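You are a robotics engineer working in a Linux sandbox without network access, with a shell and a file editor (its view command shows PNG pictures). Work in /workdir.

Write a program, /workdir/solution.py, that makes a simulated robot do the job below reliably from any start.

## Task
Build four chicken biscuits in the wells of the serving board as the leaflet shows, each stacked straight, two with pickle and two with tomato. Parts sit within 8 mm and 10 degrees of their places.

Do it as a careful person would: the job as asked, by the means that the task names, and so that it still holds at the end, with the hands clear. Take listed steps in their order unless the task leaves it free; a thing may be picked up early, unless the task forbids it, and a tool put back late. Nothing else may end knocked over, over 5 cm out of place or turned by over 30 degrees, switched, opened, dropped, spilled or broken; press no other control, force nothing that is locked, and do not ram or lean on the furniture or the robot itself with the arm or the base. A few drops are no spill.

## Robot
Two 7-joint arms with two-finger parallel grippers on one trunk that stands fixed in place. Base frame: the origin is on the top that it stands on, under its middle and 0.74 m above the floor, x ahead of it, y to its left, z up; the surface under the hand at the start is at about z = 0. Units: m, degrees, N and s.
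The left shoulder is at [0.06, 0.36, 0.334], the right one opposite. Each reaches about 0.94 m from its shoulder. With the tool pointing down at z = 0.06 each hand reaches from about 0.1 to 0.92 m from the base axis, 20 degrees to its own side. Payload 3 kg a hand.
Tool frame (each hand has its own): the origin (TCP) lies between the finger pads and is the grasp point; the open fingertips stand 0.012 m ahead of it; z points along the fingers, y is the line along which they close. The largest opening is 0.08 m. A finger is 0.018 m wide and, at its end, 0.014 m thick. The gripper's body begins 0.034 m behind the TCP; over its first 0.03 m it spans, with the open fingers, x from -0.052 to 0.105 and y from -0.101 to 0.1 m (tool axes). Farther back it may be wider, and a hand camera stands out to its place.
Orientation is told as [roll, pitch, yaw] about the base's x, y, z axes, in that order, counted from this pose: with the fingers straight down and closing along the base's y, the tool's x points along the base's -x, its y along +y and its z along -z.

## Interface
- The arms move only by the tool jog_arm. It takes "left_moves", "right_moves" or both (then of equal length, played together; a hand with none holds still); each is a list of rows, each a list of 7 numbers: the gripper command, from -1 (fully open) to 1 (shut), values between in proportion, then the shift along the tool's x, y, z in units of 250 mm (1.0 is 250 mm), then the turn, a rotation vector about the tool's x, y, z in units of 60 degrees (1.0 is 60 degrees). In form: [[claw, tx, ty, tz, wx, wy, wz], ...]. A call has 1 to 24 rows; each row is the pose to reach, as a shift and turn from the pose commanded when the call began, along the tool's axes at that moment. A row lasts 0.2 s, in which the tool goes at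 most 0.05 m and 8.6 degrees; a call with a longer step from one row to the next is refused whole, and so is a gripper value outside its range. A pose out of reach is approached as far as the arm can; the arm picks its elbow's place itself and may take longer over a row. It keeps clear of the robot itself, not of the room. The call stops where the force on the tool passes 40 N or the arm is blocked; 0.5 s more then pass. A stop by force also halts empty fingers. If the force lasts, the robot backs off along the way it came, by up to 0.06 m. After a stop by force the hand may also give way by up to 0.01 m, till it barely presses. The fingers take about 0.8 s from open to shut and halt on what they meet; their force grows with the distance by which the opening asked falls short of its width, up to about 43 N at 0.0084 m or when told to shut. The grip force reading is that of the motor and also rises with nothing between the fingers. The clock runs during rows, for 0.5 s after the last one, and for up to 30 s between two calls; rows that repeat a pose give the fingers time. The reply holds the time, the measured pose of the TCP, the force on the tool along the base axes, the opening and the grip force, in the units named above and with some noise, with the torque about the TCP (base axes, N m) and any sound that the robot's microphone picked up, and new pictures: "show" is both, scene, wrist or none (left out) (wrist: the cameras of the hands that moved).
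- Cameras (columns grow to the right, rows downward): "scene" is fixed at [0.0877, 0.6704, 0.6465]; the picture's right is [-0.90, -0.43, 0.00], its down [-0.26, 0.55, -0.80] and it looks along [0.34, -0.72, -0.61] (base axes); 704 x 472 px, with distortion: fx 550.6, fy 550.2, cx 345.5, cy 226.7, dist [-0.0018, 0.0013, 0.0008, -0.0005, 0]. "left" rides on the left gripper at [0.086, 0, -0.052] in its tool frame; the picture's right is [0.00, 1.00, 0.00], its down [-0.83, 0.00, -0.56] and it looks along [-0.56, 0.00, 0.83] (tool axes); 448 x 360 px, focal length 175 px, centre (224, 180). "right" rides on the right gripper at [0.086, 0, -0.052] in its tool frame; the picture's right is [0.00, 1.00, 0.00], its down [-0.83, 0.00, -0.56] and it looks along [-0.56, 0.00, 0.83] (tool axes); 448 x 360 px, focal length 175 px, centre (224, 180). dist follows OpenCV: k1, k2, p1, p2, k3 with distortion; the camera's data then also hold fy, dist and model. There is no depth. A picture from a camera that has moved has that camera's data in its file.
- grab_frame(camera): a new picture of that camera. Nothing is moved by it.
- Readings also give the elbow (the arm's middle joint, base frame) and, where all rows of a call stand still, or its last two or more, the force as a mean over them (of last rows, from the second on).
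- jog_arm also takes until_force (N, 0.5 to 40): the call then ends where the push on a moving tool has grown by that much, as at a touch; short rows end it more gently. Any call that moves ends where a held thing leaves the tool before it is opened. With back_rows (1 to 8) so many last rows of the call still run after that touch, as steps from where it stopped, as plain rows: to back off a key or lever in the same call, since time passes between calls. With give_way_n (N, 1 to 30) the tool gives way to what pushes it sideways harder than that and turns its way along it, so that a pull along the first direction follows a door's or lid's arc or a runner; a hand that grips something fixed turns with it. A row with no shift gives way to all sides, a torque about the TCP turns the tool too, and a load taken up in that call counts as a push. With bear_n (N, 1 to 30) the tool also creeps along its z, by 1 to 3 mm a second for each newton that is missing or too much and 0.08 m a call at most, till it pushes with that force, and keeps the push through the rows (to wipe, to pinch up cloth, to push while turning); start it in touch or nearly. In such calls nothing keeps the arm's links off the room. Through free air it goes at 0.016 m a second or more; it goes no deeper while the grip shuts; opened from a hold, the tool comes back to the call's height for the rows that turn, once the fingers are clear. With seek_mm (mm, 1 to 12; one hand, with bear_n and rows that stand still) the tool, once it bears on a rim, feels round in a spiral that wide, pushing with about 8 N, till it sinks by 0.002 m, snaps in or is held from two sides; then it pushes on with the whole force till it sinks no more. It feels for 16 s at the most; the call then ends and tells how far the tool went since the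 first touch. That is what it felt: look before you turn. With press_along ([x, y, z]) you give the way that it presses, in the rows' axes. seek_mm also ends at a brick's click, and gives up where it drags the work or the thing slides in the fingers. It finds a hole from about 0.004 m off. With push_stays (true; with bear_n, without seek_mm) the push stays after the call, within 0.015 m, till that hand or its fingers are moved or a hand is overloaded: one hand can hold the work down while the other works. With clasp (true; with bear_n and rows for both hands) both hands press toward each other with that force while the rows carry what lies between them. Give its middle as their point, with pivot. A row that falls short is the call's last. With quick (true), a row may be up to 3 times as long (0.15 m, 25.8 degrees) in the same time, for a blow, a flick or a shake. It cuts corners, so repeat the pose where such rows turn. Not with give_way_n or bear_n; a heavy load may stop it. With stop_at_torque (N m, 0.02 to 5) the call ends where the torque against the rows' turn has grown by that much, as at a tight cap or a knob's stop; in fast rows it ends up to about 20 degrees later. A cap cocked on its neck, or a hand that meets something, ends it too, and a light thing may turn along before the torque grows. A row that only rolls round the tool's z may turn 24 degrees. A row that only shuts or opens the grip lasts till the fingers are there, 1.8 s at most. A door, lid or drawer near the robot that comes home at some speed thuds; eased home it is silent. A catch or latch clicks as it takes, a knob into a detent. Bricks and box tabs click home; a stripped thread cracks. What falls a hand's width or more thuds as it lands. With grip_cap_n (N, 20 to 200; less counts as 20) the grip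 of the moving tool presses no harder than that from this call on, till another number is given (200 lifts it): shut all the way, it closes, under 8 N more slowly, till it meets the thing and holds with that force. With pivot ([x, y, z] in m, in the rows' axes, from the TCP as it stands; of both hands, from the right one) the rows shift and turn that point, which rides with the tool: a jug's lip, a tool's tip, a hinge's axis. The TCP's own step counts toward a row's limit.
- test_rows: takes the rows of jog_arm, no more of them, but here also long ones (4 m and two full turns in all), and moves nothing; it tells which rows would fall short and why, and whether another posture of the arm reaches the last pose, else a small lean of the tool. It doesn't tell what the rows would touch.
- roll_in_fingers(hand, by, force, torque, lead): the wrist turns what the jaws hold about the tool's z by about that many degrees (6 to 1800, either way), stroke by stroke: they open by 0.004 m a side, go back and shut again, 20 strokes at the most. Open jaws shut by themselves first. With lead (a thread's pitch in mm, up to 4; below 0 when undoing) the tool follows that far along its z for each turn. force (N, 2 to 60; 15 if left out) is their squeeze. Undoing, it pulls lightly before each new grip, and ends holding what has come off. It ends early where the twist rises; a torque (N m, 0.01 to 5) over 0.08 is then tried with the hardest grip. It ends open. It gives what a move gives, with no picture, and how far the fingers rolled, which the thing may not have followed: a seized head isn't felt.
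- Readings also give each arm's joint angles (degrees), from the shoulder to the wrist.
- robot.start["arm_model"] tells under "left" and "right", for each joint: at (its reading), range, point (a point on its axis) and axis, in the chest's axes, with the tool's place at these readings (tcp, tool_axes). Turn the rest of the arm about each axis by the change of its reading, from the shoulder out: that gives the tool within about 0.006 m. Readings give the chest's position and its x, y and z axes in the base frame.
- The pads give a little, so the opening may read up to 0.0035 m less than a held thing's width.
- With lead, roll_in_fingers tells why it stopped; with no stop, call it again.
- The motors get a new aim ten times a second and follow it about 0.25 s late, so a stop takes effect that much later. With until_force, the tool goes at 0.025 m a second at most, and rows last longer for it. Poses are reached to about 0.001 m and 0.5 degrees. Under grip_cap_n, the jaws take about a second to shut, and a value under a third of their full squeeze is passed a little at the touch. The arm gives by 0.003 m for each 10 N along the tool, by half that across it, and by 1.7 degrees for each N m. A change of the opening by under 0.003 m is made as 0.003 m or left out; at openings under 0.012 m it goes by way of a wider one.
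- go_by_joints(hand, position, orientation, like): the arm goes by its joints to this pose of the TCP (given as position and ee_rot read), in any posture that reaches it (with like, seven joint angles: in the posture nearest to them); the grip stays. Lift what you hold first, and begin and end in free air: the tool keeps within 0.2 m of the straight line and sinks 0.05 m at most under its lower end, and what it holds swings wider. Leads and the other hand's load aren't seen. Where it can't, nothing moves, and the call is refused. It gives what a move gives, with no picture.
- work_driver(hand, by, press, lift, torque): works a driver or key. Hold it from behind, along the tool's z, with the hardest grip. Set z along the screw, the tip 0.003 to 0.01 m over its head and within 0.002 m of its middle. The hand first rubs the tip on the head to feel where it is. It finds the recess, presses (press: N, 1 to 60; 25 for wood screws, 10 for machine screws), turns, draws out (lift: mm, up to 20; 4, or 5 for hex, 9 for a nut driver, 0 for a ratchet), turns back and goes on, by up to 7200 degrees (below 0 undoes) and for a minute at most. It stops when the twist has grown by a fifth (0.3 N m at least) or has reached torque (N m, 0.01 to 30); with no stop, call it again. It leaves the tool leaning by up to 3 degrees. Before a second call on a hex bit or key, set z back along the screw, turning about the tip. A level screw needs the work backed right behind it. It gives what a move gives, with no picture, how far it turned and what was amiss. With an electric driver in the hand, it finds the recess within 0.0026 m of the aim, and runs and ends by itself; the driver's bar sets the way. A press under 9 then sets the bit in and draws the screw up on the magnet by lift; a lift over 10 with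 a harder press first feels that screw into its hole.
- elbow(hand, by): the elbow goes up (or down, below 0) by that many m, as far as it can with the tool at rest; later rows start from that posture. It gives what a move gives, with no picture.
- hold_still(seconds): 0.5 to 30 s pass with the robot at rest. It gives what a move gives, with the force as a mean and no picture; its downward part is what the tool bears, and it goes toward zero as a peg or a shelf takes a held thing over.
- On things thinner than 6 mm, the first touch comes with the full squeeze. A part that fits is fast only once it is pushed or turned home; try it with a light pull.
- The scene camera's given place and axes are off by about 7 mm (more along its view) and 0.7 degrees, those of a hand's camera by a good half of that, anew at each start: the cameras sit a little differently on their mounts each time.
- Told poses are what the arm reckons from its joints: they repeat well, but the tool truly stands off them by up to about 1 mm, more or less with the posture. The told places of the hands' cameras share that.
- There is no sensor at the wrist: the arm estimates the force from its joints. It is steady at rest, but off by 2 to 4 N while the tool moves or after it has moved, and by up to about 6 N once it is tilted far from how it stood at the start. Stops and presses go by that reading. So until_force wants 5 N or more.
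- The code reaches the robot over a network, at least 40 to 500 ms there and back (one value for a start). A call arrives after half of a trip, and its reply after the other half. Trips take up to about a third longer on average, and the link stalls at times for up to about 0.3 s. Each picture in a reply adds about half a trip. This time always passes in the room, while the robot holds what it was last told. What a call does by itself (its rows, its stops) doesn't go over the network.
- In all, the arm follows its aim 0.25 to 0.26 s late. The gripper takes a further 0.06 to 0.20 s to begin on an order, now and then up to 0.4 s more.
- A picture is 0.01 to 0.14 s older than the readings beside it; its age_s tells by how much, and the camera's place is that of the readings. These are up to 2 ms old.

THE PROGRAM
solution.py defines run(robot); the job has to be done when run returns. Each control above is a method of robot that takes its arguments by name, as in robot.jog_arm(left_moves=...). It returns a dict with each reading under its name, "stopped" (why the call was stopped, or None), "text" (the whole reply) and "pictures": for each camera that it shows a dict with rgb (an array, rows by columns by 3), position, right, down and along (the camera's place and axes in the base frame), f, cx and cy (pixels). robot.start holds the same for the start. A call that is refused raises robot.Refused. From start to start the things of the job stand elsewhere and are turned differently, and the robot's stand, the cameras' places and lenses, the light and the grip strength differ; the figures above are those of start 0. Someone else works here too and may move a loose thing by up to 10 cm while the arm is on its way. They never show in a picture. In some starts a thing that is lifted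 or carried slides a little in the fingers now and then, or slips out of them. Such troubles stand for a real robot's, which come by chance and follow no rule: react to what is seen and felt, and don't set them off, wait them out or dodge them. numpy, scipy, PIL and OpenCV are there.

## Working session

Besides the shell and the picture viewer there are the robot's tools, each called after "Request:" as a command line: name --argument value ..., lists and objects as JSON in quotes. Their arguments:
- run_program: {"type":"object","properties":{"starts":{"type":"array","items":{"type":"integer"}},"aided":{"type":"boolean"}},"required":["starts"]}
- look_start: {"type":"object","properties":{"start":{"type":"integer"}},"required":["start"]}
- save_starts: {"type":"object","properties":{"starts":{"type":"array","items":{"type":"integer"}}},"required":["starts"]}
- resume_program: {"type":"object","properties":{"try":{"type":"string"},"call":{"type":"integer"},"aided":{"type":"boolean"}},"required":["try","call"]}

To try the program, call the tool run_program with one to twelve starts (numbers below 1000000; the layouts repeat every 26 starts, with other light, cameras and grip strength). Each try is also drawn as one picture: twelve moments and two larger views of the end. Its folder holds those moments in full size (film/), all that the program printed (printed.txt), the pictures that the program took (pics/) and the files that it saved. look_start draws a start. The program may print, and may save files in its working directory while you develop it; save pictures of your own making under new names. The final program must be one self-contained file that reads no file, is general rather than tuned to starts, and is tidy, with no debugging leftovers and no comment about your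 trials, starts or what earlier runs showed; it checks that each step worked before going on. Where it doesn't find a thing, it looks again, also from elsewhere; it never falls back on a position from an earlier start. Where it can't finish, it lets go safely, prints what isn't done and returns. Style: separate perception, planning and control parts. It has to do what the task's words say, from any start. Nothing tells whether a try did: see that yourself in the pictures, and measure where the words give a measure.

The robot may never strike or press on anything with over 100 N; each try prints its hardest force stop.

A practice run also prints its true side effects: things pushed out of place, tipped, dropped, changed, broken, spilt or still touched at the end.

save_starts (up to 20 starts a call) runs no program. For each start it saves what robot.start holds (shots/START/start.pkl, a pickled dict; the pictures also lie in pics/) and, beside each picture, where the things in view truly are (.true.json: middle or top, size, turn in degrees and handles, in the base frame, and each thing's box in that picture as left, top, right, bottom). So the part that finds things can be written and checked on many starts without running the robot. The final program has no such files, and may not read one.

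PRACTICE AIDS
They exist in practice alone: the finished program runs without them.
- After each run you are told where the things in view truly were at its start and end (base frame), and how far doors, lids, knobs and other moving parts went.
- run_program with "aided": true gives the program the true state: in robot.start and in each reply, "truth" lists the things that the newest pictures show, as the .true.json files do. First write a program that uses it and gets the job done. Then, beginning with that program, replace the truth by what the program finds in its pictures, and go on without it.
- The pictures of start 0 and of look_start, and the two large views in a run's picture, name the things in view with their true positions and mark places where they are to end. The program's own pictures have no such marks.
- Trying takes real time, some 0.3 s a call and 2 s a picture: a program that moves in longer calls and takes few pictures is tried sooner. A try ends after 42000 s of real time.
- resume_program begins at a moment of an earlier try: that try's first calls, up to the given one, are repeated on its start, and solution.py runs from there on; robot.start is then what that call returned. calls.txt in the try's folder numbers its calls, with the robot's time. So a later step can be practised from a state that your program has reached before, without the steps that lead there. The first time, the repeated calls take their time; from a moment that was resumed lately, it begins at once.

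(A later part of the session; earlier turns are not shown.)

```bash
cd /workdir && cat src/e_job.py
```

```text
# ======================================================================================================
# The job
# ======================================================================================================

# Poses of the left hand as x, y, z, yaw and lean; those of the right hand are their mirror images.
PARK = (0.40, 0.38, 0.25)
TRAY_VIEW = (0.34, 0.26, 0.19, 0, 30)
MIDDLE_VIEW = (0.38, 0.02, 0.19, 0, 30)
CALIBRATION_VIEWS = (TRAY_VIEW, (0.37, 0.30, 0.13, 45, 20), (0.44, 0.34, 0.16, 0, 22), (0.33, 0.20, 0.13, -55, 20),
                     MIDDLE_VIEW)
SURVEY_VIEWS = ((0.35, 0.15, 0.18, 0, 34), (0.36, 0.34, 0.18, 0, 34), (0.43, 0.32, 0.17, 0, 22),
                (0.43, 0.15, 0.17, 0, 22), (0.43, -0.03, 0.17, 0, 22), (0.33, -0.03, 0.17, 0, 30))
FURTHER_VIEWS = ((0.38, -0.03, 0.26, -20, 20), (0.32, 0.10, 0.24, -30, 36), (0.40, 0.20, 0.26, -20, 15),
                 (0.36, 0.30, 0.26, 0, 38), (0.40, 0.42, 0.24, 20, 30))
SEARCHES = (SURVEY_VIEWS + FURTHER_VIEWS, SURVEY_VIEWS + CALIBRATION_VIEWS)
TABLE_MIDDLE = np.array([0.29, 0.0])
MAX_SETBACKS = 16

Hold = namedtuple('Hold', 'part offset normal')     # the held part's foot and its normal, in the tool's axes


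class Job:
    def __init__(self, robot):
        self.robot = robot
        self.hands = {name: Hand(robot, name) for name in SIDES}
        self.world = World()
        self.hand = self.hands['left']      # the one that may be out of its parking place
        self.hold = None
        self.calibrated = set()

    # ---------------------------------------------------------------------------------------- getting about

    def use(self, name):
        """Turns to this hand, once the other one has made room."""
        if self.hand.name != name:
            self.park()
        self.hand = self.hands[name]

    def park(self):
        hand = self.hand
        hand.set_folded(False)
        pose = own_side_pose(hand.name, *PARK)
        hand.move(raised(pose, max(PARK[2], hand.pose.position[2])), pose, step=0.045)

    def route_to(self, goal):
        """Up, across and down to a pose in the free air."""
        here, folded = self.hand.pose, self.hand.folded
        height = FOLDED_HEIGHT if folded else self.world.carry_height()
        goals = [raised(here, height)] if here.position[2] < height - 0.008 else []
        if folded and here.position[2] > height + 0.008:
            goals.append(raised(here, height))
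        if goal.position[2] < height - 0.008:
            goals.append(raised(goal, height))
        return goals + [goal]

    # ---------------------------------------------------------------------------------------- looking

    def look_from(self, pose):
        self.hand.set_folded(False)
        self.hand.move(*self.route_to(own_side_pose(self.hand.name, *pose)))
        view = self.hand.look()
        if self.hold:
            view.hide(body_points(self.hold.part.kind, *self.held_pose()))
        return view

    def look_for(self, part):
        """Notes where exactly the part is; if the hand does not see it, it looks from higher up. Gives the view."""
        hand, kind = self.hand, part.kind
        view = hand.look()
        foot = refind(view, kind, part.foot, part.normal)
        if foot is None:
            start = hand.pose
            hand.move(Pose(start.position + 0.04 * outward_from(hand.name, start.position) + 0.025 * UP, start.axes))
            foot = refind(hand.look(), kind, part.foot, part.normal)
            hand.move(start)
        if foot is None:
            raise Trouble(f'a {kind.name} is not where it should be')
        part.foot = foot
        return view

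    def calibrate(self):
        """Corrects the hand's camera by the parts on its tray, and takes stock of that side."""
        hand = self.hand
        views = [self.look_from(pose) for pose in CALIBRATION_VIEWS]
        hand.mount.balance_white([view.picture for view in views[:-1]])
        views = [View(view.picture, hand.mount, view.tool, view.opening) for view in views]
        centre = TABLE_MIDDLE + (0, 0.25 * SIDES[hand.name])
        for _ in range(3):
            tracks = group_sightings([s for view in views for kind in KINDS if kind.hand == hand.name
                                      for s in find_parts(view, kind, TRAY_FLOOR, centre, 0.28) if s.quality > 0.65])
            calibrate_mount(hand.mount, [track for track in tracks if len(track) > 1])
        trays = (find_slab(view, TRAY, centre, 0.15) for view in chain(views[:-1], map(self.look_from, FURTHER_VIEWS)))
        tray = next(filter(None, trays), None)
        if not tray:
            raise Trouble(f'the {hand.name} tray was not found')
        self.world.trays[hand.name] = tray
        if hand.name == 'right':
            self.world.cobs = find_cobs(views, centre, 0.35)
        self.find_board(views[-1])
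        self.note_loose(views)
        if any(map(self.world.propped_up, self.world.loose)):
            self.survey()

    def board_view(self):
        board = self.world.board
        x, y = np.clip((board.x + 0.09, board.y * SIDES[self.hand.name]), (0.32, -0.12), (0.42, 0.15))
        return x, y, 0.19, 0, 30

    def find_board(self, view=None):
        """Gives the view in which it was found."""
        world = self.world
        for pose in (self.board_view() if world.board else MIDDLE_VIEW,) + FURTHER_VIEWS[:3]:
            view = view or self.look_from(pose)
            board = find_slab(view, BOARD, TABLE_MIDDLE, 0.2, world.board)
            if board:
                world.move_board(board)
                return view
            view = None
        raise Trouble('the board was not found')

    def note_loose(self, views):
        """Replaces what is known of the loose parts of this hand's kinds."""
        world = self.world
        kinds = [kind for kind in KINDS if kind.hand == self.hand.name]
        world.loose = [part for part in world.loose if part.kind not in kinds]
        centre = TABLE_MIDDLE + (0, 0.12 * SIDES[self.hand.name])
        found = []
        for kind in kinds:
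            feet = [foot for foot in locate_parts(views, kind, centre, 0.4)
                    if all(np.linalg.norm(foot - part.foot) > 0.012 for part in world.parts if part.kind is kind)]
            found += [(kind, foot) for foot in feet[:world.count_missing(kind)]]
        for kind, foot in sorted(found, key=lambda pair: pair[1][2]):
            free = world.lies_free(kind, foot)
            part = Part(kind, foot) if free else Part(kind, *fit_slant(views, kind, foot))
            if free or (not part.slant and part.foot[2] < world.floor_at(part.foot) + 0.003):
                part.foot = at_height(part.foot, world.floor_at(part.foot))
            world.add(part)

    def unseen_stacks(self, views):
        """Notes where the top part of each stack is. Gives the stacks whose top is not there."""
        unseen = []
        for stack in self.world.stacks:
            if stack and not covered(self.world, stack[-1]):
                top = stack[-1]
                sightings = [s for view in views for s in find_parts(view, top.kind, top.foot[2], top.foot, 0.02)]
                if sightings:
                    top.foot = np.median([s.foot for s in sightings], axis=0)
                else:
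                    unseen.append(stack)
        return unseen

    def survey(self, poses=SURVEY_VIEWS):
        """Takes stock of this hand's side and of the board."""
        self.hand.asked_opening = FULL_OPENING
        views = [self.look_from(pose) for pose in poses]
        views.append(self.find_board())
        self.note_loose(views)
        for stack in self.unseen_stacks(views):
            stack.pop()
            self.note_loose(views)

    def inspect_board(self):
        self.hand.asked_opening = FULL_OPENING
        views = [self.find_board()]
        if self.unseen_stacks(views) and self.unseen_stacks(views + [self.look_from(FURTHER_VIEWS[0])]):
            raise Trouble('a stack is not as it was left')

    # ---------------------------------------------------------------------------------------- taking

    def choose_grasp(self, part):
        hand = self.hand
        grasps = plan_grasps(self.world, hand.name, part)
        if grasps:
            hand.set_folded(grasps[0].folded)
        for grasp in grasps[:60]:
            if hand.can_reach(*self.route_to(grasp.pose(part.foot, 1.0)), grasp.pose(part.foot)):
                return grasp
        raise Trouble(f'a {part.kind.name} is out of reach')

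    def newcomers(self, view, part):
        """Parts that have been put beside this one since the last survey."""
        world = self.world
        if part.slant or part.foot[2] > TRAY_FLOOR:
            return []
        return [Part(kind, s.foot) for kind in KINDS if kind.hand == self.hand.name
                for s in find_parts(view, kind, part.foot[2], part.foot, 0.085)
                if s.quality > 0.7 and all(distance(s.foot, known.foot) > 0.015 for known in world.parts)]

    def pick(self, part):
        """Takes the part and lifts it a little. Gives the grasp."""
        hand, world, kind = self.hand, self.world, part.kind
        for _ in range(4):
            grasp = self.choose_grasp(part)
            world.failed_grasps.append(grasp.pose(part.foot))
            hand.asked_opening = kind.diameter + JAW_GAP
            hand.move(*self.route_to(grasp.pose(part.foot, 1.0)))
            expected = part.foot
            newcomers = self.newcomers(self.look_for(part), part)
            if distance(part.foot, expected) < 0.006 and not newcomers:
                break
            world.loose += newcomers
            world.failed_grasps.pop()
        else:
            raise Trouble(f'a {kind.name} does not lie still')
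        tips_over_part = part.top + FINGER_TIP + 0.008 - grasp.pose(part.foot).position[2]
        hand.move(grasp.pose(part.foot, min(1.0, tips_over_part / HOVER)))
        pose = hand.lower(grasp.pose(part.foot))
        hand.squeeze(kind)
        world.remove(part)
        self.hold = Hold(part, (part.foot - pose.position) @ pose.axes, part.normal @ pose.axes)
        away = outward_from(hand.name, part.foot) * (0.012 if grasp.hover_lean else 0.0)
        hand.move(grasp.pose(part.foot + away, 1.0), step=0.012)
        self.check_hold()
        if hand.grip_force < LOOSE_GRIP and not kind.thin:
            raise Trouble(f'a {kind.name} sits loosely in the fingers')
        world.failed_grasps.pop()
        return grasp

    def held_pose(self):
        """The held part's foot and its normal."""
        tool = self.hand.pose
        return tool.position + tool.axes @ self.hold.offset, tool.axes @ self.hold.normal

    def check_hold(self):
        """Notes where the held part sits now. Gives the view."""
        hand, kind = self.hand, self.hold.part.kind
        view = hand.look()
        foot, normal = self.held_pose()
        fit = find_held(view, kind, foot, normal)
        if kind.thin:
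            seen = face_match(view, kind, fit.foot if fit else foot, normal) > 0.7
        else:
            seen = fit and fit.quality > 0.65
        if hand.grip_force < 0.6 and not seen:
            self.hold = None
            raise Trouble(f'a {kind.name} slipped out of the fingers')
        if not fit:
            raise Trouble(f'a {kind.name} sits askew in the fingers')
        if np.linalg.norm(fit.foot - foot) > 0.0025:
            self.hold = self.hold._replace(offset=(fit.foot - view.tool.position) @ view.tool.axes)
        view.hide(body_points(kind, *self.held_pose()))
        return view

    # ---------------------------------------------------------------------------------------- placing

    def placing_pose(self, place, yaw):
        """The pose in which the held part stands on the place, as level as the hand can hold it."""
        part, offset, normal = self.hold
        axes = hand_pose(place, yaw, np.clip(np.degrees(np.arctan2(normal[0], -normal[2])), *LEAN_LIMITS)).axes
        low_edge = np.hypot(*(axes @ normal)[:2]) * part.kind.diameter / 2
        return Pose(place - axes @ offset + UP * (low_edge + 0.0005), axes)

    def set_down(self, place, yaw):
        """Lowers the held part onto the place, lets go and rises."""
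        hand, part = self.hand, self.hold.part
        pose = self.placing_pose(place, yaw)
        height = pose.position[2]
        hand.move(raised(pose, max(hand.pose.position[2], height + HOVER)), raised(pose, height + 0.012), step=0.018)
        hand.lower(pose)
        hand.grip(part.kind.diameter + JAW_GAP)
        self.hold, part.foot, part.normal = None, place, UP
        hand.move(raised(pose, height + HOVER), step=0.015)

    def put_aside(self):
        """Lays the held part on a clear spot nearby."""
        hand, world, part = self.hand, self.world, self.hold.part
        for spot in free_spots(world, hand.name, part.kind, hand.pose.position, hand.folded):
            middle = bearing(shoulder_of(hand.name) - spot[:2]) if hand.folded else 0.0
            for yaw in middle + np.array([0, -30, 30, -60, 60, -90, 90]):
                pose = self.placing_pose(spot, yaw)
                route = self.route_to(raised(pose, pose.position[2] + HOVER))
                if crowding(world, hand.name, Part(part.kind, spot), pose) < 0.5 and hand.can_reach(*route, pose):
                    hand.move(*route, step=0.025)
                    self.set_down(spot, yaw)
                    world.loose.append(part)
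                    return
        raise Trouble(f'there is no room to lay a {part.kind.name} aside')

    def hover_over(self, well):
        """Brings the held part to where the camera sees its place. Gives the yaw and the pose."""
        hand, world = self.hand, self.world
        place = world.place_in(well, len(world.stacks[well]))
        for yaw in plan_placing_yaws(world, hand.name, self.hold.part, place):
            pose = self.placing_pose(place, yaw)
            over = Pose(pose.position + at_height(heading(yaw) * 0.025, 0.045), pose.axes)
            if hand.can_reach(*self.route_to(over), pose):
                hand.move(*self.route_to(over), step=0.03)
                return yaw, over
        raise Trouble('a well is out of reach')

    def well_confirmed(self, view, well):
        """Whether the view shows the well, or the top of its stack, where it is thought to be."""
        world = self.world
        if world.stacks[well]:
            top = world.stacks[well][-1]
            foot = refind(view, top.kind, top.foot)
            return foot is not None and distance(foot, top.foot) < 0.005
        board, quality = fit_slab(view, BOARD, world.board)
        return quality > 0.5 and distance(board.to_base(WELLS[well]), world.place_in(well, 0)) < 0.005

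    def place(self, well):
        hand, world = self.hand, self.world
        part, stack = self.hold.part, world.stacks[well]
        hand.set_folded(False)
        yaw, over = self.hover_over(well)
        if not self.well_confirmed(self.check_hold(), well):
            if stack in self.unseen_stacks([self.find_board(), self.look_from(FURTHER_VIEWS[0])]):
                raise Trouble('a stack is not as it was left')
            yaw, over = self.hover_over(well)
            self.check_hold()
        self.set_down(world.place_in(well, len(stack)), yaw)
        hand.move(over)
        self.look_for(part)
        part.placings += 1
        stack.append(part)

    def bring(self, part, well):
        """A part that lay aslant, or that only a leaning hand could reach, is laid flat and taken anew."""
        for other in self.world.lying_at(well):
            if other is not part:
                self.use(other.kind.hand)
                self.pick(other)
                self.put_aside()
        self.use(part.kind.hand)
        propped_up = self.world.propped_up(part)
        if self.pick(part).lean or propped_up:
            self.put_aside()
            self.pick(part)
        self.place(well)

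    # ---------------------------------------------------------------------------------------- the whole

    def withdraw(self):
        """Frees the hand and takes it out of the way of the parts."""
        hand = self.hand
        if not self.hold:
            hand.grip(min(max(hand.opening + 0.004, hand.asked_opening), FULL_OPENING))
        here = hand.pose
        if hand.folded:
            away = here.position + 0.015 * outward_from(hand.name, here.position)
            hand.move(Pose(at_height(away, FOLDED_HEIGHT), here.axes), step=0.012)
        else:
            hand.move(raised(here, max(here.position[2], self.world.carry_height())), step=0.015)
        if self.hold:
            with suppress(Trouble):
                self.check_hold()
        if self.hold:
            self.put_aside()
        hand.unwind()

    def let_go(self):
        """The last resort for a part that could not be laid aside: it is lowered where it is till it touches."""
        if self.hold:
            hand, kind = self.hand, self.hold.part.kind
            with suppress(Trouble):
                hand.lower(raised(hand.pose, kind.grasp_height))
            hand.grip(kind.diameter + JAW_GAP)
            self.hold = None
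            self.withdraw()

    def prepare(self):
        for name in ('right', 'left'):
            if name not in self.calibrated:
                self.use(name)
                self.park()
                self.calibrate()
                self.calibrated.add(name)

    def build(self):
        """Moves parts till a look at the board shows all stacks finished."""
        world = self.world
        inspected, searches = None, 0
        while True:
            part, well = next_move(world)
            level = min(len(stack) for stack in world.stacks)
            if level and level != inspected and (part is None or part in world.loose):
                inspected = level
                self.inspect_board()
            elif part:
                self.bring(part, well)
                searches = 0
            elif well is None:
                return
            elif searches < len(SEARCHES):
                self.use(recipe(well)[level].hand)
                self.survey(SEARCHES[searches])
                searches += 1
            else:
                print(f'No {recipe(well)[level].name} can be found.')
                return

    def attempt(self, *steps):
        """Whether the steps went without trouble."""
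        try:
            for step in steps:
                step()
        except Trouble as trouble:
            print(f'Setback: {trouble}.')
            return False
        return True

    def do(self):
        ended = self.attempt(self.prepare, self.build)
        for _ in range(MAX_SETBACKS):
            ended = ended or self.attempt(self.withdraw, self.prepare, self.survey, self.build)
        if not ended:
            self.attempt(self.withdraw)
            self.attempt(self.let_go)
        self.attempt(self.park)
        faults = list(shortcomings(self.world))
        print('Not done: ' + '; '.join(faults) + '.' if faults else 'All four chicken biscuits are built.')


def run(robot):
    Job(robot).do()
```

```bash
cd /workdir && cat src/a_common.py; cat src/z_dev.py; cat mk.sh; cat tmp/st.py; cat tmp/res.py
```

```text
"""Builds four chicken biscuits in the wells of the serving board, layer by layer as the leaflet shows.

The left hand brings the biscuit halves from its tray, the right hand the chicken and the slices.
All lengths are in metres and in the base frame, all angles in degrees unless they are named otherwise.
"""
from collections import namedtuple
from contextlib import suppress
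from dataclasses import dataclass, field
from itertools import chain, combinations, product

import cv2
import numpy as np
from scipy import ndimage
from scipy.optimize import least_squares
from scipy.spatial.transform import Rotation

# ======================================================================================================
# The things of the job
# ======================================================================================================


@dataclass(frozen=True)
class Kind:
    name: str
    hand: str
    diameter: float
    height: float
    grasp_height: float     # of the TCP over the part's underside
    pre_gap: float          # the jaws first close to the diameter plus this
    profile: tuple          # (radius, height) of the rings that make up its outline, lowest first
    hue: tuple              # of its top face
    saturation: tuple

    @property
    def thin(self):
        """The grip force does not tell whether such a part is held."""
        return self.height < 0.01


BASE = Kind('biscuit base', 'left', 0.054, 0.016, 0.017, 0.0014,
            ((0.026, 0.001), (0.027, 0.013), (0.0255, 0.016)), (33, 55), (0.11, 0.42))
CROWN = Kind('biscuit crown', 'left', 0.054, 0.022, 0.018, 0.0014,
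             ((0.0265, 0.001), (0.027, 0.013), (0.024, 0.018), (0.016, 0.0212)), (21, 37), (0.50, 1.1))
CHICKEN = Kind('chicken round', 'right', 0.055, 0.017, 0.016, 0.0014,
               ((0.024, 0.002), (0.027, 0.009), (0.025, 0.0143), (0.018, 0.017)), (9, 22), (0.35, 1.1))
TOMATO = Kind('tomato slice', 'right', 0.048, 0.008, 0.0146, 0.001,
              ((0.0235, 0.0005), (0.024, 0.004), (0.0235, 0.008)), (-20, 10), (0.15, 1.1))
PICKLE = Kind('pickle slice', 'right', 0.042, 0.008, 0.0146, 0.0007,
              ((0.0205, 0.0005), (0.021, 0.004), (0.0205, 0.008)), (56, 100), (0.075, 1.1))
KINDS = (BASE, CHICKEN, TOMATO, PICKLE, CROWN)

TRAY_FLOOR = 0.004
TRAY_RIM = 0.013
TRAY_HALF_SIZE = np.array([0.147, 0.104])
TRAY_RIM_WIDTH = 0.008
COB_TOP = 0.075
BOARD_TOP = 0.017
WELL_FLOOR = 0.014
# The board's own frame lies in the middle of its square, with x along the handle.
BOARD_OUTLINE = np.array([(-0.1, -0.1), (0.1, -0.1), (0.1, -0.02), (0.17, -0.02),
                          (0.17, 0.02), (0.1, 0.02), (0.1, 0.1), (-0.1, 0.1)])
WELLS = np.array([(0.05, 0.05), (0.05, -0.05), (-0.05, 0.05), (-0.05, -0.05)])
WELL_SLICES = (TOMATO, PICKLE, PICKLE, TOMATO)

UP = np.array([0.0, 0.0, 1.0])
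FINGERS_DOWN = np.diag([-1.0, 1.0, -1.0])

Pose = namedtuple('Pose', 'position axes')


def heading(degrees):
    return np.array([np.cos(np.radians(degrees)), np.sin(np.radians(degrees))])


def bearing(vector):
    return float(np.degrees(np.arctan2(vector[1], vector[0])))


def wrapped(degrees):
    return (degrees + 180.0) % 360.0 - 180.0


def distance(a, b):
    """Seen from above."""
    return float(np.hypot(a[0] - b[0], a[1] - b[1]))


def at_height(xy, z):
    xy = np.asarray(xy, float)[..., :2]
    return np.concatenate([xy, np.broadcast_to(z, xy.shape[:-1])[..., None]], axis=-1)


def circle(count):
    return heading(np.arange(count) * 360.0 / count).T


def tilted(points, normal):
    """The points, turned as a level thing is turned when its top comes to face this way."""
    axis = np.cross(UP, normal)
    return Rotation.from_rotvec(axis / np.sinc(np.arccos(min(normal[2], 1.0)) / np.pi)).apply(points)


@dataclass(frozen=True)
class Frame:
    """Where a flat thing lies on the table."""
    x: float
    y: float
    yaw: float

    @property
    def turn(self):
        return np.array([heading(self.yaw), heading(self.yaw + 90.0)])

    def to_base(self, points):
        return np.asarray(points) @ self.turn + (self.x, self.y)

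    def to_own(self, points):
        return (np.asarray(points)[..., :2] - (self.x, self.y)) @ self.turn.T




# ---------------- development recorder (not part of the final program)
import pickle as _pk, sys as _sys, traceback as _tb
_out = open('out.txt', 'w')
def say(*a): print(*a, file=_out, flush=True)
_REC = []; _JOB = []
STRESS, SEED = @STRESS@, @SEED@
if STRESS: MAX_SETBACKS = 30
_TN = {'biscuit base': BASE, 'biscuit crown': CROWN, 'fried chicken round': CHICKEN, 'tomato slice': TOMATO, 'pickle slice': PICKLE}
def _calls(n=5):
    who = _sys._getframe(2); chain = []
    while who and len(chain) < n: chain.append(who.f_code.co_name); who = who.f_back
    return chain
class _Spy:
    def __init__(s, r): s._r = r; s.start = r.start; s.Refused = r.Refused; s.n = 0; s.t = 0; s.truth = None; s.sq = []; s.dropped = None; s.rng = np.random.default_rng(int(r.start['left_position'][0] * 1e4) + SEED)
    def __getattr__(s, name):
        f = getattr(s._r, name)
        def call(**k):
            s.n += 1; chain = _calls()
            if STRESS and name == 'jog_arm' and _JOB[0].hold and 'set_down' not in chain and 'put_aside' not in chain and 'withdraw' not in chain and s.dropped is not _JOB[0].hold.part:
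                rows = [v for x, v in k.items() if 'moves' in x][0]
                for i in range(len(rows) - 2):
                    if s.rng.random() < STRESS:
                        for r in rows[i:i + 2]: r[0] -= 0.15
                        s.dropped = _JOB[0].hold.part; say('  DROP call', s.n, s.dropped.kind.name, 'row', i, 'of', len(rows), chain[2:4]); break
            try: L = f(**k)
            except s.Refused as e:
                s.n -= 1; say('  !! call', s.n, name, 'REFUSED', str(e)[:100]); raise
            s.t = L.get('time_s', s.t)
            if L.get('truth') is not None and L.get('pictures'): s.truth = L['truth']
            if name == 'jog_arm' and 'squeeze' in chain: s.sq += ['%.1f/%.1f' % (L[h + '_grip_width'] * 1000, L[h + '_gripper_force']) for h in SIDES if h + '_moves' in k]
            odd = [x for x in L if 'reach' in x or 'sound' in x]
            if name == 'test_rows' and 'every row is in reach' not in L['text']: say('    reach', s.n, chain[2], L['text'][:200].replace('\n', ' '))
            if name != 'test_rows' and (L.get('stopped') or odd):
                h = k.get('hand') or [x for x in k if 'moves' in x][0].split('_')[0]
                say('  !! call', s.n, name, '<'.join(chain), 't', s.t, str(L.get('stopped')).split('; the commanded')[0], [(x, L[x]) for x in odd], L.get(h + '_position'), L.get(h + '_contact_force'), L.get(h + '_gripper_force'))
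            return L
        return call
_photo = Hand.photograph
def _photograph(self):
    res = _photo(self); spy = self.robot; job = _JOB[0]
    who = _sys._getframe(2); tag = '<'.join([c for c in _calls(5)[1:] if c[0] not in '~<'][:2]); pose = res[1]
    kind = who.f_locals.get('kind') if who.f_code.co_name in ('look_for', 'check_hold') else None
    w = job.world
    _REC.append(dict(n=spy.n, t=spy.t, tag=tag, hand=self.name, pic=dict(res[0], rgb=cv2.imencode('.jpg', res[0]['rgb'], [cv2.IMWRITE_JPEG_QUALITY, 98, cv2.IMWRITE_JPEG_SAMPLING_FACTOR, cv2.IMWRITE_JPEG_SAMPLING_FACTOR_444])[1]), pos=pose.position, axes=pose.axes, opening=res[2], truth=spy.truth,
                     kind=getattr(kind, 'name', None), mount=(self.mount.shift, self.mount.turn, self.mount.gains), F=self.grip_force, q=self.joints,
                     held=job.hold and job.hold[1:], board=w.board and (w.board.x, w.board.y, w.board.yaw), trays={k: v and (v.x, v.y, v.yaw) for k, v in w.trays.items()},
                     loose=[(p.kind.name, p.foot) for p in w.loose], stacks=[[(p.kind.name, p.foot) for p in s] for s in w.stacks]))
    msg = ''
    T = [t for t in spy.truth or [] if t['name'] in _TN and (kind is None or _TN[t['name']] is kind)]
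    if T and kind:
        t = min(T, key=lambda t: np.linalg.norm(np.array(t['centre']) - pose.position))
        rel = (np.array(t['centre']) - UP * kind.height / 2 - pose.position) @ pose.axes * 1000
        msg = '%s %s rel %s tilt %s' % (kind.name[-8:], t['centre'], rel.round(1).tolist(), t['tilt'])
        if not np.allclose(t['size'], (kind.diameter, kind.diameter, kind.height), atol=0.0011): msg += ' size %s' % t['size']
    say('   ', spy.n, tag, 't %.0f' % spy.t, self.name[0], pose.position.round(4).tolist(), 'w', res[2], 'F', self.grip_force, msg, ' '.join(spy.sq)); spy.sq = []
    return res
Hand.photograph = _photograph
import builtins as _bi
def print(*a, **k):
    if 'file' in k: return _bi.print(*a, **k)
    s = str(a[0]); say('TROUBLE %d %s' % (_JOB[0].robot.n, s[9:]) if s.startswith('Setback') else 'END ' + s)
def _wrap(cls, name, after):
    f = getattr(cls, name)
    def g(self, *a, **k):
        r = f(self, *a, **k); after(self, r, *a, **k); return r
    g.__code__ = g.__code__.replace(co_name='~' + name); setattr(cls, name, g)
_wrap(Job, '__init__', lambda self, r, robot: _JOB.append(self))
_wrap(Job, 'choose_grasp', lambda self, g, part: say('  grasp', part.kind.name, part.foot.round(4).tolist(), 'SLANT %.0f@%.0f dz %.0f' % (np.degrees(np.arcsin(part.slant)), bearing(part.normal), 1000 * g.offset[2]) if part.slant else '', 'r %.3f' % distance(part.foot, shoulder_of(self.hand.name)), 'off %.0f yaw %.0f lean %.0f/%.0f fold %d cost %.2f' % (np.hypot(*g.offset[:2]) * 1000, g.yaw, g.lean, g.hover_lean, g.folded, g.cost)))
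_fh = find_held
def find_held(view, kind, foot, normal):
    f = _fh(view, kind, foot, normal)
    say('      held', f and (((f.foot - view.tool.position) @ view.tool.axes * 1000).round(1).tolist(), 'q %.2f face %.2f' % (f.quality, face_match(view, kind, f.foot, normal)))); return f
_wrap(Job, 'place', lambda self, r, well: say('      placed', well, self.world.stacks[well][-1].foot.round(4).tolist(), 'off %.1f' % (1000 * distance(self.world.stacks[well][-1].foot, self.world.place_in(well, 0)))))
_wrap(Job, 'find_board', lambda self, r, *a: say('  board %.4f %.4f %.1f' % (self.world.board.x, self.world.board.y, self.world.board.yaw)))
_wrap(Job, 'note_loose', lambda self, r, views: say('  loose', [(p.kind.name[-8:], p.foot.round(3).tolist()) for p in self.world.loose if p.kind.hand == self.hand.name]))
_wrap(Job, 'unseen_stacks', lambda self, r, views: say('  stacks', [(len(s), s and round(1000 * distance(s[-1].foot, self.world.place_in(w, 0)), 1)) for w, s in enumerate(self.world.stacks)], 'UNSEEN %d' % len(r) if r else ''))
_wrap(Job, 'survey', lambda self, r, *a: [say('  ODD', t['name'], t['centre'], 'tilt', t['tilt']) for t in {t['name'] + str(t['centre']): t for q in _REC[-7:] for t in q['truth'] or []}.values() if t['name'] in _TN and t['tilt'] > 7])
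_wrap(Hand, 'unwind', lambda self, r: say('    unwound', self.name, self.robot.n, self.joints.round().tolist(), _calls(5)[1:]))
_wrap(Job, 'well_confirmed', lambda self, r, view, well: r or say('  UNCONFIRMED', well))
_run = run
def run(robot):
    try: _run(_Spy(robot))
    except BaseException: say(_tb.format_exc())
    _pk.dump(_REC, open('rec.pkl', 'wb'))
cd /workdir; if [ "$1" = final ]; then cat src/[a-e]_*.py > solution.py; else (cat src/[a-e]_*.py; sed "s/@STRESS@/${1:-0}/;s/@SEED@/${2:-0}/" src/z_dev.py) > solution.py; fi; python -m py_compile solution.py && wc -l solution.py
"""compact stress summary"""
import sys,glob,re,collections,subprocess
for l in subprocess.run(['python','/workdir/tmp/res.py']+sys.argv[1:],capture_output=True,text=True).stdout.splitlines():
    if 'slipped out' in l or 'DROP' in l or ('TROUBLE' in l and 'hand was' in l): continue
    l=re.sub(r'biscuit |fried |_jog<|the force on the tool changed by as much as was asked','',l); l=re.sub(r' +',' ',l)[:150]
    key=re.sub(r'[\d.-]+','',l)
    if key!=globals().get('last') or 'start' in l: print(l)
    last=key
for f in [f for p in sys.argv[1:] for f in sorted(glob.glob(f'/workdir/runs/{p}*/out.txt'))]: print(open(f).read().count('DROP'),end=' ')
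"""summary of runs: python tmp/res.py 029"""
exec(open('/workdir/tmp/dev.py').read())
import re,os
for pre in sys.argv[1:]:
  for d in sorted(glob.glob(f'/workdir/runs/{pre}*')):
    if not os.path.exists(d+'/rec.pkl'): print(d,'no rec'); continue
    R=pickle.load(open(d+'/rec.pkl','rb')); out=open(d+'/out.txt').read()
    last={}; 
    errs=[]; B=None
    for r in R:
        if r['truth']: B=trueboard(r['truth']) or B
    # every sighting of a placed part in the last views
    for r in R:
        for t in r['truth'] or []:
            k=NAME.get(t['name'])
            if k and B:
                o=np.linalg.norm(WELLS-B.to_own(np.array(t['centre'])),axis=1); w=o.argmin()
                if o[w]<0.02 and k in recipe(w) and abs(t['centre'][2]-k.height/2-WELL_FLOOR-sum(x.height for x in recipe(w)[:recipe(w).index(k)]))<0.005: last[w,k.name]=(o[w]*1000,t['tilt'],r['n'])
    sl=[]
    for r in R:
        if r['tag']=='check_hold<place':
            k=KN[r['kind']]; T=[t for t in r['truth'] or [] if NAME.get(t['name']) is k and np.linalg.norm(np.array(t['centre'])-r['pos'])<0.03]
            if T:
                rel=(np.array(T[0]['centre'])-UP*k.height/2-r['pos'])@r['axes']*1000-(0,0,k.grasp_height*1000)
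                if np.abs(rel).max()>2.5 or T[0]['tilt']>5: sl.append('%d:%s x%.0f z%.0f t%d'%(r['n'],k.name[-5:],rel[0],rel[2],T[0]['tilt']))
    e=np.array([v[:2] for v in last.values()]) if last else np.zeros((1,2))
    print(os.path.basename(d),'t %.0f placed %d max %.1f tilt %d'%(R[-1]['t'],len(last),e[:,0].max(),e[:,1].max()),'placings',out.count('placed'),'board err %.1f'%(1000*max(distance(B.to_base(w),Frame(*R[-1]['board']).to_base(w)) for w in WELLS)) if B else '','slid',sl)
    for l in out.splitlines():
        if re.search(r'END N|SLANT|DROP|ODD|TROUBLE|UNCONF|UNSEEN|!!|^\S*(Error|Exit|Refused|Trouble)',l) and not re.search('left the tool|go_by_joints REFUSED',l): print('     ',re.sub(r'stopped in row|\(left hand\)|\(right hand\)|out of reach, approached as far as the arm can|jog_arm','',l.strip())[:170])
```

```bash
cd /workdir && sh mk.sh && grep -h -E "check_hold<pick" runs/03[89]*/out.txt | grep -E "le slice" | sed -E 's/.* w ([0-9.]+) F ([0-9.]+).*tilt [0-9]+ /\1 \2 | /' | head -40
```

```text
1534 solution.py
0.0401 0.5 | 43.0/0.2 40.2/1.0
0.0397 0.2 | 42.5/0.0 39.7/0.9
0.04 1.3 | 42.8/0.0 40.0/0.4
0.0398 0.9 | 42.8/0.0 39.8/0.6
0.0403 0.0 | 42.9/0.0 40.3/0.8
0.0399 0.8 | 42.6/0.1 39.9/0.6
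0.0399 0.6 | 42.9/0.0 40.3/1.2
0.0396 1.3 | 42.6/0.1 39.6/0.4
0.0401 0.1 | 42.8/0.0 40.1/0.0
0.0394 0.5 | 42.5/0.1 39.4/1.1
0.04 0.7 | 42.9/0.3 40.0/1.0
0.0398 0.8 | 42.6/0.0 39.8/1.2
0.0402 0.6 | 42.9/0.0 40.2/0.3
0.0398 0.7 | 42.5/0.0 39.8/1.0
0.0398 0.1 | 42.7/0.2 39.8/0.4
0.0398 0.0 | 42.6/0.0 39.8/0.7
0.0401 0.8 | 42.8/0.0 40.1/0.7
0.0398 0.6 | 42.8/0.1 39.8/0.5
0.0398 0.8 | 42.7/0.0 39.8/0.6
0.0398 0.3 | 42.5/0.1 39.8/0.9
0.0402 0.6 | 43.0/0.0 40.2/1.0
0.0398 0.6 | 42.7/0.1 39.8/0.4
0.0399 0.5 | 42.9/0.1 39.9/0.6
0.0399 0.9 | 42.6/0.1 39.9/0.7
```

Request:
run_program --starts '[204]' --aided true

```text
start 204: the program ran to its end; ended at 768 s after 512 calls; force stops 0; side effects: none; picture: runs/046_start204/film.png
truly, at the start (base frame, m): serving board middle [0.366, -0.034, 0.009], turned -92.0 degrees; biscuit base middle [0.188, 0.152, 0.012], turned -81.0 degrees; fried chicken round middle [0.192, -0.243, 0.013], turned -53.0 degrees; pickle slice middle [0.204, -0.342, 0.008], turned -22.0 degrees; biscuit crown middle [0.173, 0.251, 0.015], turned 12.0 degrees; biscuit base middle [0.257, 0.163, 0.012], turned -14.0 degrees; fried chicken round middle [0.262, -0.235, 0.013], turned 14.0 degrees; tomato slice middle [0.273, -0.335, 0.008], turned 45.0 degrees; biscuit crown middle [0.242, 0.262, 0.015], turned 79.0 degrees; biscuit base middle [0.326, 0.174, 0.012], turned 53.0 degrees; fried chicken round middle [0.332, -0.227, 0.013], turned 81.0 degrees; tomato slice middle [0.343, -0.327, 0.008], turned 112.0 degrees; biscuit crown middle [0.311, 0.272, 0.015], turned 146.0 degrees; biscuit base middle [0.395, 0.184, 0.012], turned 120.0 degrees; fried chicken round middle [0.401, -0.22, 0.013], turned 148.0 degrees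; pickle slice middle [0.412, -0.319, 0.008], turned 179.0 degrees
truly, at the end (base frame, m): serving board middle [0.366, -0.034, 0.009], turned -92.0 degrees; biscuit base middle [0.282, 0.019, 0.022], turned 117.0 degrees; fried chicken round middle [0.279, -0.08, 0.038], turned 81.0 degrees; pickle slice middle [0.379, -0.085, 0.051], turned -179.0 degrees; biscuit crown middle [0.283, 0.018, 0.066], turned -147.0 degrees; biscuit base middle [0.384, 0.015, 0.022], turned -149.0 degrees; fried chicken round middle [0.378, -0.084, 0.038], turned 142.0 degrees; biscuit crown middle [0.383, 0.015, 0.066], turned -64.0 degrees; biscuit base middle [0.279, -0.081, 0.022], turned 82.0 degrees; fried chicken round middle [0.283, 0.019, 0.038], turned -145.0 degrees; biscuit crown middle [0.279, -0.081, 0.066], turned -5.0 degrees; biscuit base middle [0.378, -0.085, 0.022], turned 140.0 degrees; fried chicken round middle [0.382, 0.015, 0.038], turned 169.0 degrees; biscuit crown middle [0.376, -0.084, 0.066], turned -125.0 degrees; corn cob middle [0.417, -0.464, 0.038], turned 110.0 degrees; corn cob middle [0.335, -0.464, 0.038], turned 30.0 degrees
```

```bash
cd /workdir && wc -l solution.py && python tmp/res.py 046; grep -n -E "pickle|le slice|TROUBLE" runs/046_start204/out.txt | grep -v loose | cut -c1-230
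```

```text
1534 solution.py
046_start204 t 763 placed 15 max 1.3 tilt 0 placings 16 board err 1.2 slid ['346:slice x-4 z-0 t0', '494:crown x-5 z0 t0']
      TROUBLE 304 a pickle slice slipped out of the fingers.
      TROUBLE 421 a biscuit crown slipped out of the fingers.
98:  grasp pickle slice [0.412, -0.3195, 0.004]  r 0.354 off 0 yaw 0 lean 0/0 fold 0 cost 0.34
99:    229 look_for<pick t 349 r [0.4098, -0.3195, 0.0554] w 0.0496 F 0.0 le slice [0.412, -0.319, 0.008] rel [-2.3, 0.5, 51.4] tilt 0 
100:    235 check_hold<pick t 356 r [0.4124, -0.3187, 0.0549] w 0.0401 F 0.6 le slice [0.412, -0.319, 0.044] rel [0.4, -0.3, 14.9] tilt 0 42.8/0.1 40.1/0.2
102:    238 check_hold<place t 361 r [0.3073, 0.0192, 0.1053] w 0.0401 F 0.4 le slice [0.307, 0.019, 0.095] rel [0.3, -0.1, 14.3] tilt 0 
104:    244 look_for<place t 368 r [0.3086, 0.0193, 0.1065] w 0.05 F 0.1 le slice [0.283, 0.02, 0.051] rel [25.8, 0.8, 59.4] tilt 0 
127:  grasp pickle slice [0.2026, -0.3432, 0.004]  r 0.144 off 7 yaw 157 lean -15/-18 fold 1 cost 5.74
128:    298 look_for<pick t 455 r [0.2094, -0.3455, 0.0571] w 0.0496 F 0.1 le slice [0.204, -0.342, 0.008] rel [10.0, -1.0, 52.5] tilt 0 
129:    304 check_hold<pick t 462 r [0.22, -0.3438, 0.0574] w 0.0398 F 0.2 le slice [0.214, -0.341, 0.045] rel [-1.3, -0.2, 17.6] tilt 2 42.8/0.0 39.8/0.7
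131:TROUBLE 304 a pickle slice slipped out of the fingers.
148:  grasp pickle slice [0.2141, -0.3415, 0.004]  r 0.155 off 5 yaw 157 lean 0/-15 fold 1 cost 1.33
149:    334 look_for<pick t 512 r [0.2187, -0.342, 0.0548] w 0.05 F 0.1 le slice [0.214, -0.341, 0.008] rel [8.6, 1.0, 50.3] tilt 0 
150:    340 check_hold<pick t 520 r [0.2296, -0.3407, 0.0551] w 0.0401 F 0.7 le slice [0.224, -0.338, 0.046] rel [-2.6, -0.2, 14.3] tilt 15 42.8/0.1 40.1/0.4
153:    346 check_hold<place t 531 r [0.3992, -0.0849, 0.1064] w 0.0401 F 0.7 le slice [0.403, -0.084, 0.096] rel [-3.8, 0.9, 14.4] tilt 0 
155:    352 look_for<place t 539 r [0.3994, -0.0845, 0.1074] w 0.05 F 0.0 le slice [0.379, -0.085, 0.051] rel [20.7, -0.3, 60.3] tilt 0 
186:TROUBLE 421 a biscuit crown slipped out of the fingers.
```

```bash
cd /workdir && cat src/c_plan.py
```

```text
# ======================================================================================================
# Planning
# ======================================================================================================

SIDES = {'left': 1, 'right': -1}
SHOULDER = np.array([0.06, 0.36])
COLUMN_RADIUS = 0.085       # of the arm's own foot under its shoulder
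LEAFLET_X = 0.532           # where the leaflet leans at the height of the hand's body
FOLD_WITHIN = 0.305         # nearer to its column the hand picks only with the wrist folded over
NEAREST_REACH = 0.159       # with the hand upright; each degree of outward lean gains a millimetre
TOLERANCE = 0.008
STRAIGHT_WITHIN = 0.004     # a part farther from its place than this is set again
LAYERS = 4
WRIST_ROOM = 0.215          # a hand that hovers nearer to its column leans outward to keep its wrist this far off
WRIST_HEIGHT = 0.21
LEAN_LIMITS = (-23.0, 30.0)  # beyond them the hand's body comes too near the table
FOLDED_HEIGHT = 0.06        # at which the hand travels with its wrist folded over
HOVER = 0.036               # over the grasp
FINGER_TIP = 0.012
JAW_GAP = 0.008             # the jaws pass a part opened this much wider than it is
FINGER_SPOTS = np.array([(x, y) for x in (-0.009, 0.0, 0.009) for y in (0.0, 0.007, 0.014)])
BODY_SPOTS = np.array([(x, y, -0.034) for x in (-0.035, 0.035) for y in np.linspace(-0.101, 0.101, 9)]
                      + [(x, y, -0.034) for x in (-0.012, 0.012) for y in (-0.101, 0.101)]
                      + [(x, y, -0.04) for x in (0.06, 0.083, 0.105) for y in (-0.022, 0.0, 0.022)])


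@dataclass(frozen=True)
class Grasp:
    offset: np.ndarray      # from the part's foot to the TCP
    yaw: float
    lean: float
    hover_lean: float
    folded: bool
    cost: float

    def pose(self, foot, share_of_hover=0.0):
        """On the way from the grasp (0) to the hover over it (1)."""
        lean = self.lean + min(1.0, 1.3 * share_of_hover) * (self.hover_lean - self.lean)
        return hand_pose(foot + self.offset + UP * HOVER * share_of_hover, self.yaw, lean)


@dataclass(eq=False)
class Part:
    kind: Kind
    foot: np.ndarray        # the middle of its underside
    normal: np.ndarray = field(default_factory=UP.copy)
    placings: int = 0

    @property
    def slant(self):
        """The sine of its tilt."""
        return float(np.hypot(*self.normal[:2]))

    @property
    def middle(self):
        return self.foot + self.normal * self.kind.height / 2

    @property
    def top(self):
        return self.foot[2] + self.kind.height * self.normal[2] + self.slant * self.kind.diameter / 2


@dataclass
class World:
    """What is known of the table."""
    board: Frame = None
    trays: dict = field(default_factory=dict)
    cobs: np.ndarray = field(default_factory=lambda: np.zeros((0, 2)))
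    loose: list = field(default_factory=list)
    stacks: list = field(default_factory=lambda: [[] for _ in WELLS])
    failed_grasps: list = field(default_factory=list)

    @property
    def parts(self):
        return self.loose + [part for stack in self.stacks for part in stack]

    def place_in(self, well, level):
        """Where the foot of a stack's part belongs."""
        height = WELL_FLOOR + sum(kind.height for kind in recipe(well)[:level])
        return at_height(self.board.to_base(WELLS[well]), height)

    def move_board(self, frame):
        """What is stacked on the board goes with it."""
        if self.board and abs(wrapped(frame.yaw - self.board.yaw)) < 90:
            for part in (part for stack in self.stacks for part in stack):
                part.foot = at_height(frame.to_base(self.board.to_own(part.foot)), part.foot[2])
        self.board = frame

    def floor_at(self, xy):
        if outline_gap(self.board.to_own(xy), BOARD_OUTLINE) < 0:
            in_well = np.linalg.norm(WELLS - self.board.to_own(xy), axis=1).min() < 0.004
            return WELL_FLOOR if in_well else BOARD_TOP
        if any(np.all(np.abs(tray.to_own(xy)) < TRAY_HALF_SIZE) for tray in self.trays.values()):
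            return TRAY_FLOOR
        return 0.0

    def lies_free(self, kind, foot):
        """Whether a part lies on the floor, with nothing under its rim that could prop it up."""
        floor = self.floor_at(foot)
        rim = at_height(foot[:2] + circle(16) * (kind.diameter / 2 - 0.003), floor + 0.004)
        return abs(foot[2] - floor) < 0.0075 and self.clearance(rim, None) > 0.001

    def propped_up(self, part):
        return part in self.loose and (part.slant > 0 or part.foot[2] > self.floor_at(part.foot))

    def lying_at(self, well):
        """The loose parts that are in the way of this well, the highest first."""
        near = [part for part in self.loose if distance(part.middle, self.place_in(well, 0)) < 0.058]
        return sorted(near, key=lambda part: -part.top)

    def count_missing(self, kind):
        needed = sum(recipe(well).count(kind) for well in range(len(WELLS)))
        return needed - sum(part.kind is kind for part in self.parts)

    def add(self, part):
        """A part that lies as it should on its stack counts as placed."""
        for well, stack in enumerate(self.stacks):
            if part.kind is (recipe(well) + (None,))[len(stack)] and len(stack) == min(map(len, self.stacks)):
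                place = self.place_in(well, len(stack))
                if np.linalg.norm(part.foot - place) < STRAIGHT_WITHIN and not part.slant:
                    part.foot = at_height(part.foot, place[2])
                    return stack.append(part)
        self.loose.append(part)

    def remove(self, part):
        for group in [self.loose] + self.stacks:
            if part in group:
                group.remove(part)

    def clearance(self, points, ignoring):
        """The least level gap between these points and whatever stands as high as they lie."""
        gaps = [0.1]
        for point in points:
            low = point[2] - 0.002
            gaps += [distance(point, part.middle) - part.kind.diameter / 2 for part in self.parts
                     if part is not ignoring and part.top > low]
            if low < TRAY_RIM:
                gaps += [abs(outline_gap(tray.to_own(point), TRAY.outline) + TRAY_RIM_WIDTH / 2) - TRAY_RIM_WIDTH / 2
                         for tray in self.trays.values()]
            if point[2] < BOARD_TOP:
                gaps.append(outline_gap(self.board.to_own(point), BOARD_OUTLINE))
            if low < COB_TOP and len(self.cobs):
                gaps.append(np.linalg.norm(self.cobs - point[:2], axis=1).min() - 0.005)
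        return min(gaps)

    def carry_height(self):
        """For the TCP, so that a held part passes over everything on the board and the trays."""
        return max([BOARD_TOP] + [part.top for part in self.parts]) + 0.04


def recipe(well):
    return BASE, CHICKEN, WELL_SLICES[well], CROWN


def next_move(world):
    """The part to take next and its well. The part is None if none is known for it, both if all is built."""
    for well, stack in enumerate(world.stacks):
        if stack and stack[-1].placings < 3 and not covered(world, stack[-1]):
            if distance(stack[-1].foot, world.place_in(well, len(stack) - 1)) > STRAIGHT_WITHIN:
                return stack[-1], well
    level = min(len(stack) for stack in world.stacks)
    if level == LAYERS:
        return None, None
    wells = [well for well, stack in enumerate(world.stacks) if len(stack) == level]
    shoulder = shoulder_of(recipe(0)[level].hand)
    wells.sort(key=lambda well: -distance(world.place_in(well, level), shoulder))
    for well in wells:
        if not any(part.kind is recipe(well)[level] for part in world.loose):
            return None, well
    parts = [part for part in world.loose if any(part.kind is recipe(well)[level] for well in wells)]
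    part = max(parts, key=lambda part: (max(part.foot[2], TRAY_FLOOR), distance(part.foot, shoulder)))
    return part, next(well for well in wells if recipe(well)[level] is part.kind)


def shortcomings(world):
    """What is still wrong with the stacks, in words."""
    for well, stack in enumerate(world.stacks):
        name = f'stack {well + 1} (with {WELL_SLICES[well].name})'
        for level, kind in enumerate(recipe(well)):
            if level >= len(stack):
                yield f'{name} lacks its {kind.name}'
            elif distance(stack[level].foot, world.place_in(well, level)) > TOLERANCE:
                yield f'the {kind.name} of {name} is off its place'


def covered(world, part):
    """Whether a loose part lies on this one."""
    return any(other.foot[2] > part.foot[2] and distance(other.foot, part.foot) < 0.045 for other in world.loose)


def outline_gap(xy, outline):
    """Below zero inside the outline."""
    return -cv2.pointPolygonTest((outline * 1000).astype(np.float32), (xy[0] * 1000.0, xy[1] * 1000.0), True) / 1000


def shoulder_of(hand):
    return SHOULDER * (1, SIDES[hand])


def outward_from(hand, point):
    """The level direction from the arm's column to the point."""
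    return at_height(heading(bearing(point[:2] - shoulder_of(hand))), 0.0)


def hand_pose(position, yaw=0.0, lean=0.0):
    """At yaw 0 the camera is on the robot's side of the fingers; a lean above 0 raises the camera."""
    turn = Rotation.from_euler('ZY', (yaw, lean), degrees=True).as_matrix()
    return Pose(np.array(position, float), turn @ FINGERS_DOWN)


def own_side_pose(hand, x, y, z, yaw=0.0, lean=0.0):
    """A pose told for the left hand, mirrored for the right one."""
    return hand_pose((x, SIDES[hand] * y, z), SIDES[hand] * yaw, lean)


def tool_at(start, hand, joints):
    """The pose of the tool at these joint angles."""
    model = start['arm_model'][hand]
    position, axes = np.array(model['tcp']), np.array(model['tool_axes']).T
    for index in reversed(range(len(joints))):
        point, axis = np.array(model['point'][index]), np.array(model['axis'][index])
        turn = Rotation.from_rotvec(axis * (joints[index] - model['at'][index]), degrees=True).as_matrix()
        position, axes = point + turn @ (position - point), turn @ axes
    chest = np.array(start['chest axes']).T
    return Pose(start['chest position'] + chest @ position, chest @ axes)


def pose_gap(a, b):
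    """A degree counts as a millimetre."""
    turn = Rotation.from_matrix(a.axes.T @ b.axes).magnitude()
    return float(np.linalg.norm(a.position - b.position) + np.degrees(turn) / 1000)


def raised(pose, z):
    return Pose(at_height(pose.position, z), pose.axes)


def path_between(start, goal, shoulder, step):
    """Poses along the straight line, bent outward where it would pass too near the arm's own column."""
    turn = Rotation.from_matrix(goal.axes @ start.axes.T).as_rotvec(degrees=True)
    count = int(max(1, np.ceil(np.linalg.norm(goal.position - start.position) / step),
                    np.ceil(np.linalg.norm(turn) / 7.5)))
    nearest = min(distance(start.position, shoulder), distance(goal.position, shoulder), 0.32)
    poses = []
    for share in np.arange(1, count + 1) / count:
        position = start.position + share * (goal.position - start.position)
        position[:2] = shoulder + (position[:2] - shoulder) * max(1.0, nearest / distance(position, shoulder))
        poses.append(Pose(position, Rotation.from_rotvec(share * turn, degrees=True).as_matrix() @ start.axes))
    return poses


def stances(part, cramped):
    """How far the TCP may stand off the part's middle and over its usual height, and how the hand may lean."""
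    if part.slant:
        return [(off_centre, rise, 0.0) for off_centre, rise in product((0.0, -0.004, 0.004), (0.0, 0.003, 0.006))]
    near_column = [(0.005, 0.0, 0.0), (0.006, 0.0012, -8.0), (0.007, 0.0023, -15.0), (0.008, 0.003, -19.0),
                   (0.010, 0.0035, LEAN_LIMITS[0])]
    return [(0.0, 0.0, 0.0)] + (near_column if cramped else [])


def plan_grasps(world, hand, part):
    """Ways to take a part by its rim, the best first."""
    shoulder, kind = shoulder_of(hand), part.kind
    radius, outward = distance(part.foot, shoulder), bearing(part.foot[:2] - shoulder)
    folded = bool(radius < FOLD_WITHIN and abs(outward) < 72 and part.foot[2] < WELL_FLOOR)
    usual = part.middle - part.foot + UP * (kind.grasp_height - kind.height / 2)
    grasps = []
    for (off_centre, rise, lean), turn in product(stances(part, folded and radius < 0.175), range(-80, 81, 10)):
        yaw = turn + (outward + 180 if folded else 0)
        offset = usual + at_height(-heading(yaw) * off_centre, rise)
        pose = hand_pose(part.foot + offset, yaw, lean)
        reach = distance(pose.position, shoulder)
        if reach > NEAREST_REACH + lean / 1000:
            hover_lean = min(lean, -np.degrees(max(0.0, WRIST_ROOM - reach) / WRIST_HEIGHT))
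            elbow_bend = max(0, turn * SIDES[hand]) / 60 if hover_lean else 0.0
            skew = (pose.axes[:, 1] @ part.normal / 0.2) ** 2
            failures = sum(pose_gap(pose, failed) < 0.014 for failed in world.failed_grasps)
            cost = (abs(turn) / 90 + abs(off_centre) * 100 + rise * 200 - lean / 4 + elbow_bend + skew + 3 * failures
                    + crowding(world, hand, part, pose))
            grasps.append(Grasp(offset, yaw, lean, hover_lean, folded, cost))
    return sorted(grasps, key=lambda grasp: grasp.cost)


def crowding(world, hand, part, pose):
    """Grows as the fingers or the hand come near anything but the part."""
    finger = at_height(FINGER_SPOTS + (0, (part.kind.diameter + JAW_GAP) / 2), FINGER_TIP)
    fingers = pose.position + np.concatenate([finger, finger * (1, -1, 1)]) @ pose.axes.T
    body = pose.position + BODY_SPOTS @ pose.axes.T
    to_column = np.linalg.norm(body[:, :2] - shoulder_of(hand), axis=1).min() - COLUMN_RADIUS
    to_post = body[:, 0].min() - 0.09 if np.abs(body[:, 1]).min() < 0.05 else 0.1
    to_leaflet = max(LEAFLET_X, part.foot[0] + 0.055) - body[:, 0].max()
    body_gaps = np.array([world.clearance(body, part), to_column, to_post, to_leaflet])
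    return float((max(0.0, 0.005 - world.clearance(fingers, part)) / 0.004) ** 2
                 + np.sum((np.maximum(0.0, 0.015 - body_gaps) / 0.008) ** 2))


def plan_placing_yaws(world, hand, part, place):
    """Turns of the hand for setting a part down, the best first."""
    def cost(yaw):
        pose = hand_pose(place + UP * part.kind.grasp_height, yaw)
        return abs(yaw) / 90 + crowding(world, hand, Part(part.kind, place), pose)
    return sorted(SIDES[hand] * np.arange(-90, 46, 15.0), key=cost)


def free_spots(world, hand, kind, near, folded):
    """Clear places beside the board that the hand reaches as its wrist is now, the roomy and near ones first."""
    least, most = (0.19, FOLD_WITHIN - 0.01) if folded else (FOLD_WITHIN + 0.025, 0.55)
    rated = []
    for xy in grid_round(near, 0.3, 0.01).reshape(-1, 2):
        if least < distance(xy, shoulder_of(hand)) < most and 0.15 < xy[0] < 0.47 and abs(xy[1]) < 0.48:
            spot = at_height(xy, world.floor_at(xy))
            rim = spot + at_height(circle(16) * kind.diameter / 2, 0.001)
            room = world.clearance(np.vstack([spot, rim]), None)
            if spot[2] <= TRAY_FLOOR and room > 0.004:
                rated.append((distance(xy, near) + 100 * max(0.0, 0.014 - room), spot))
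    return [spot for _, spot in sorted(rated, key=lambda pair: pair[0])]
```

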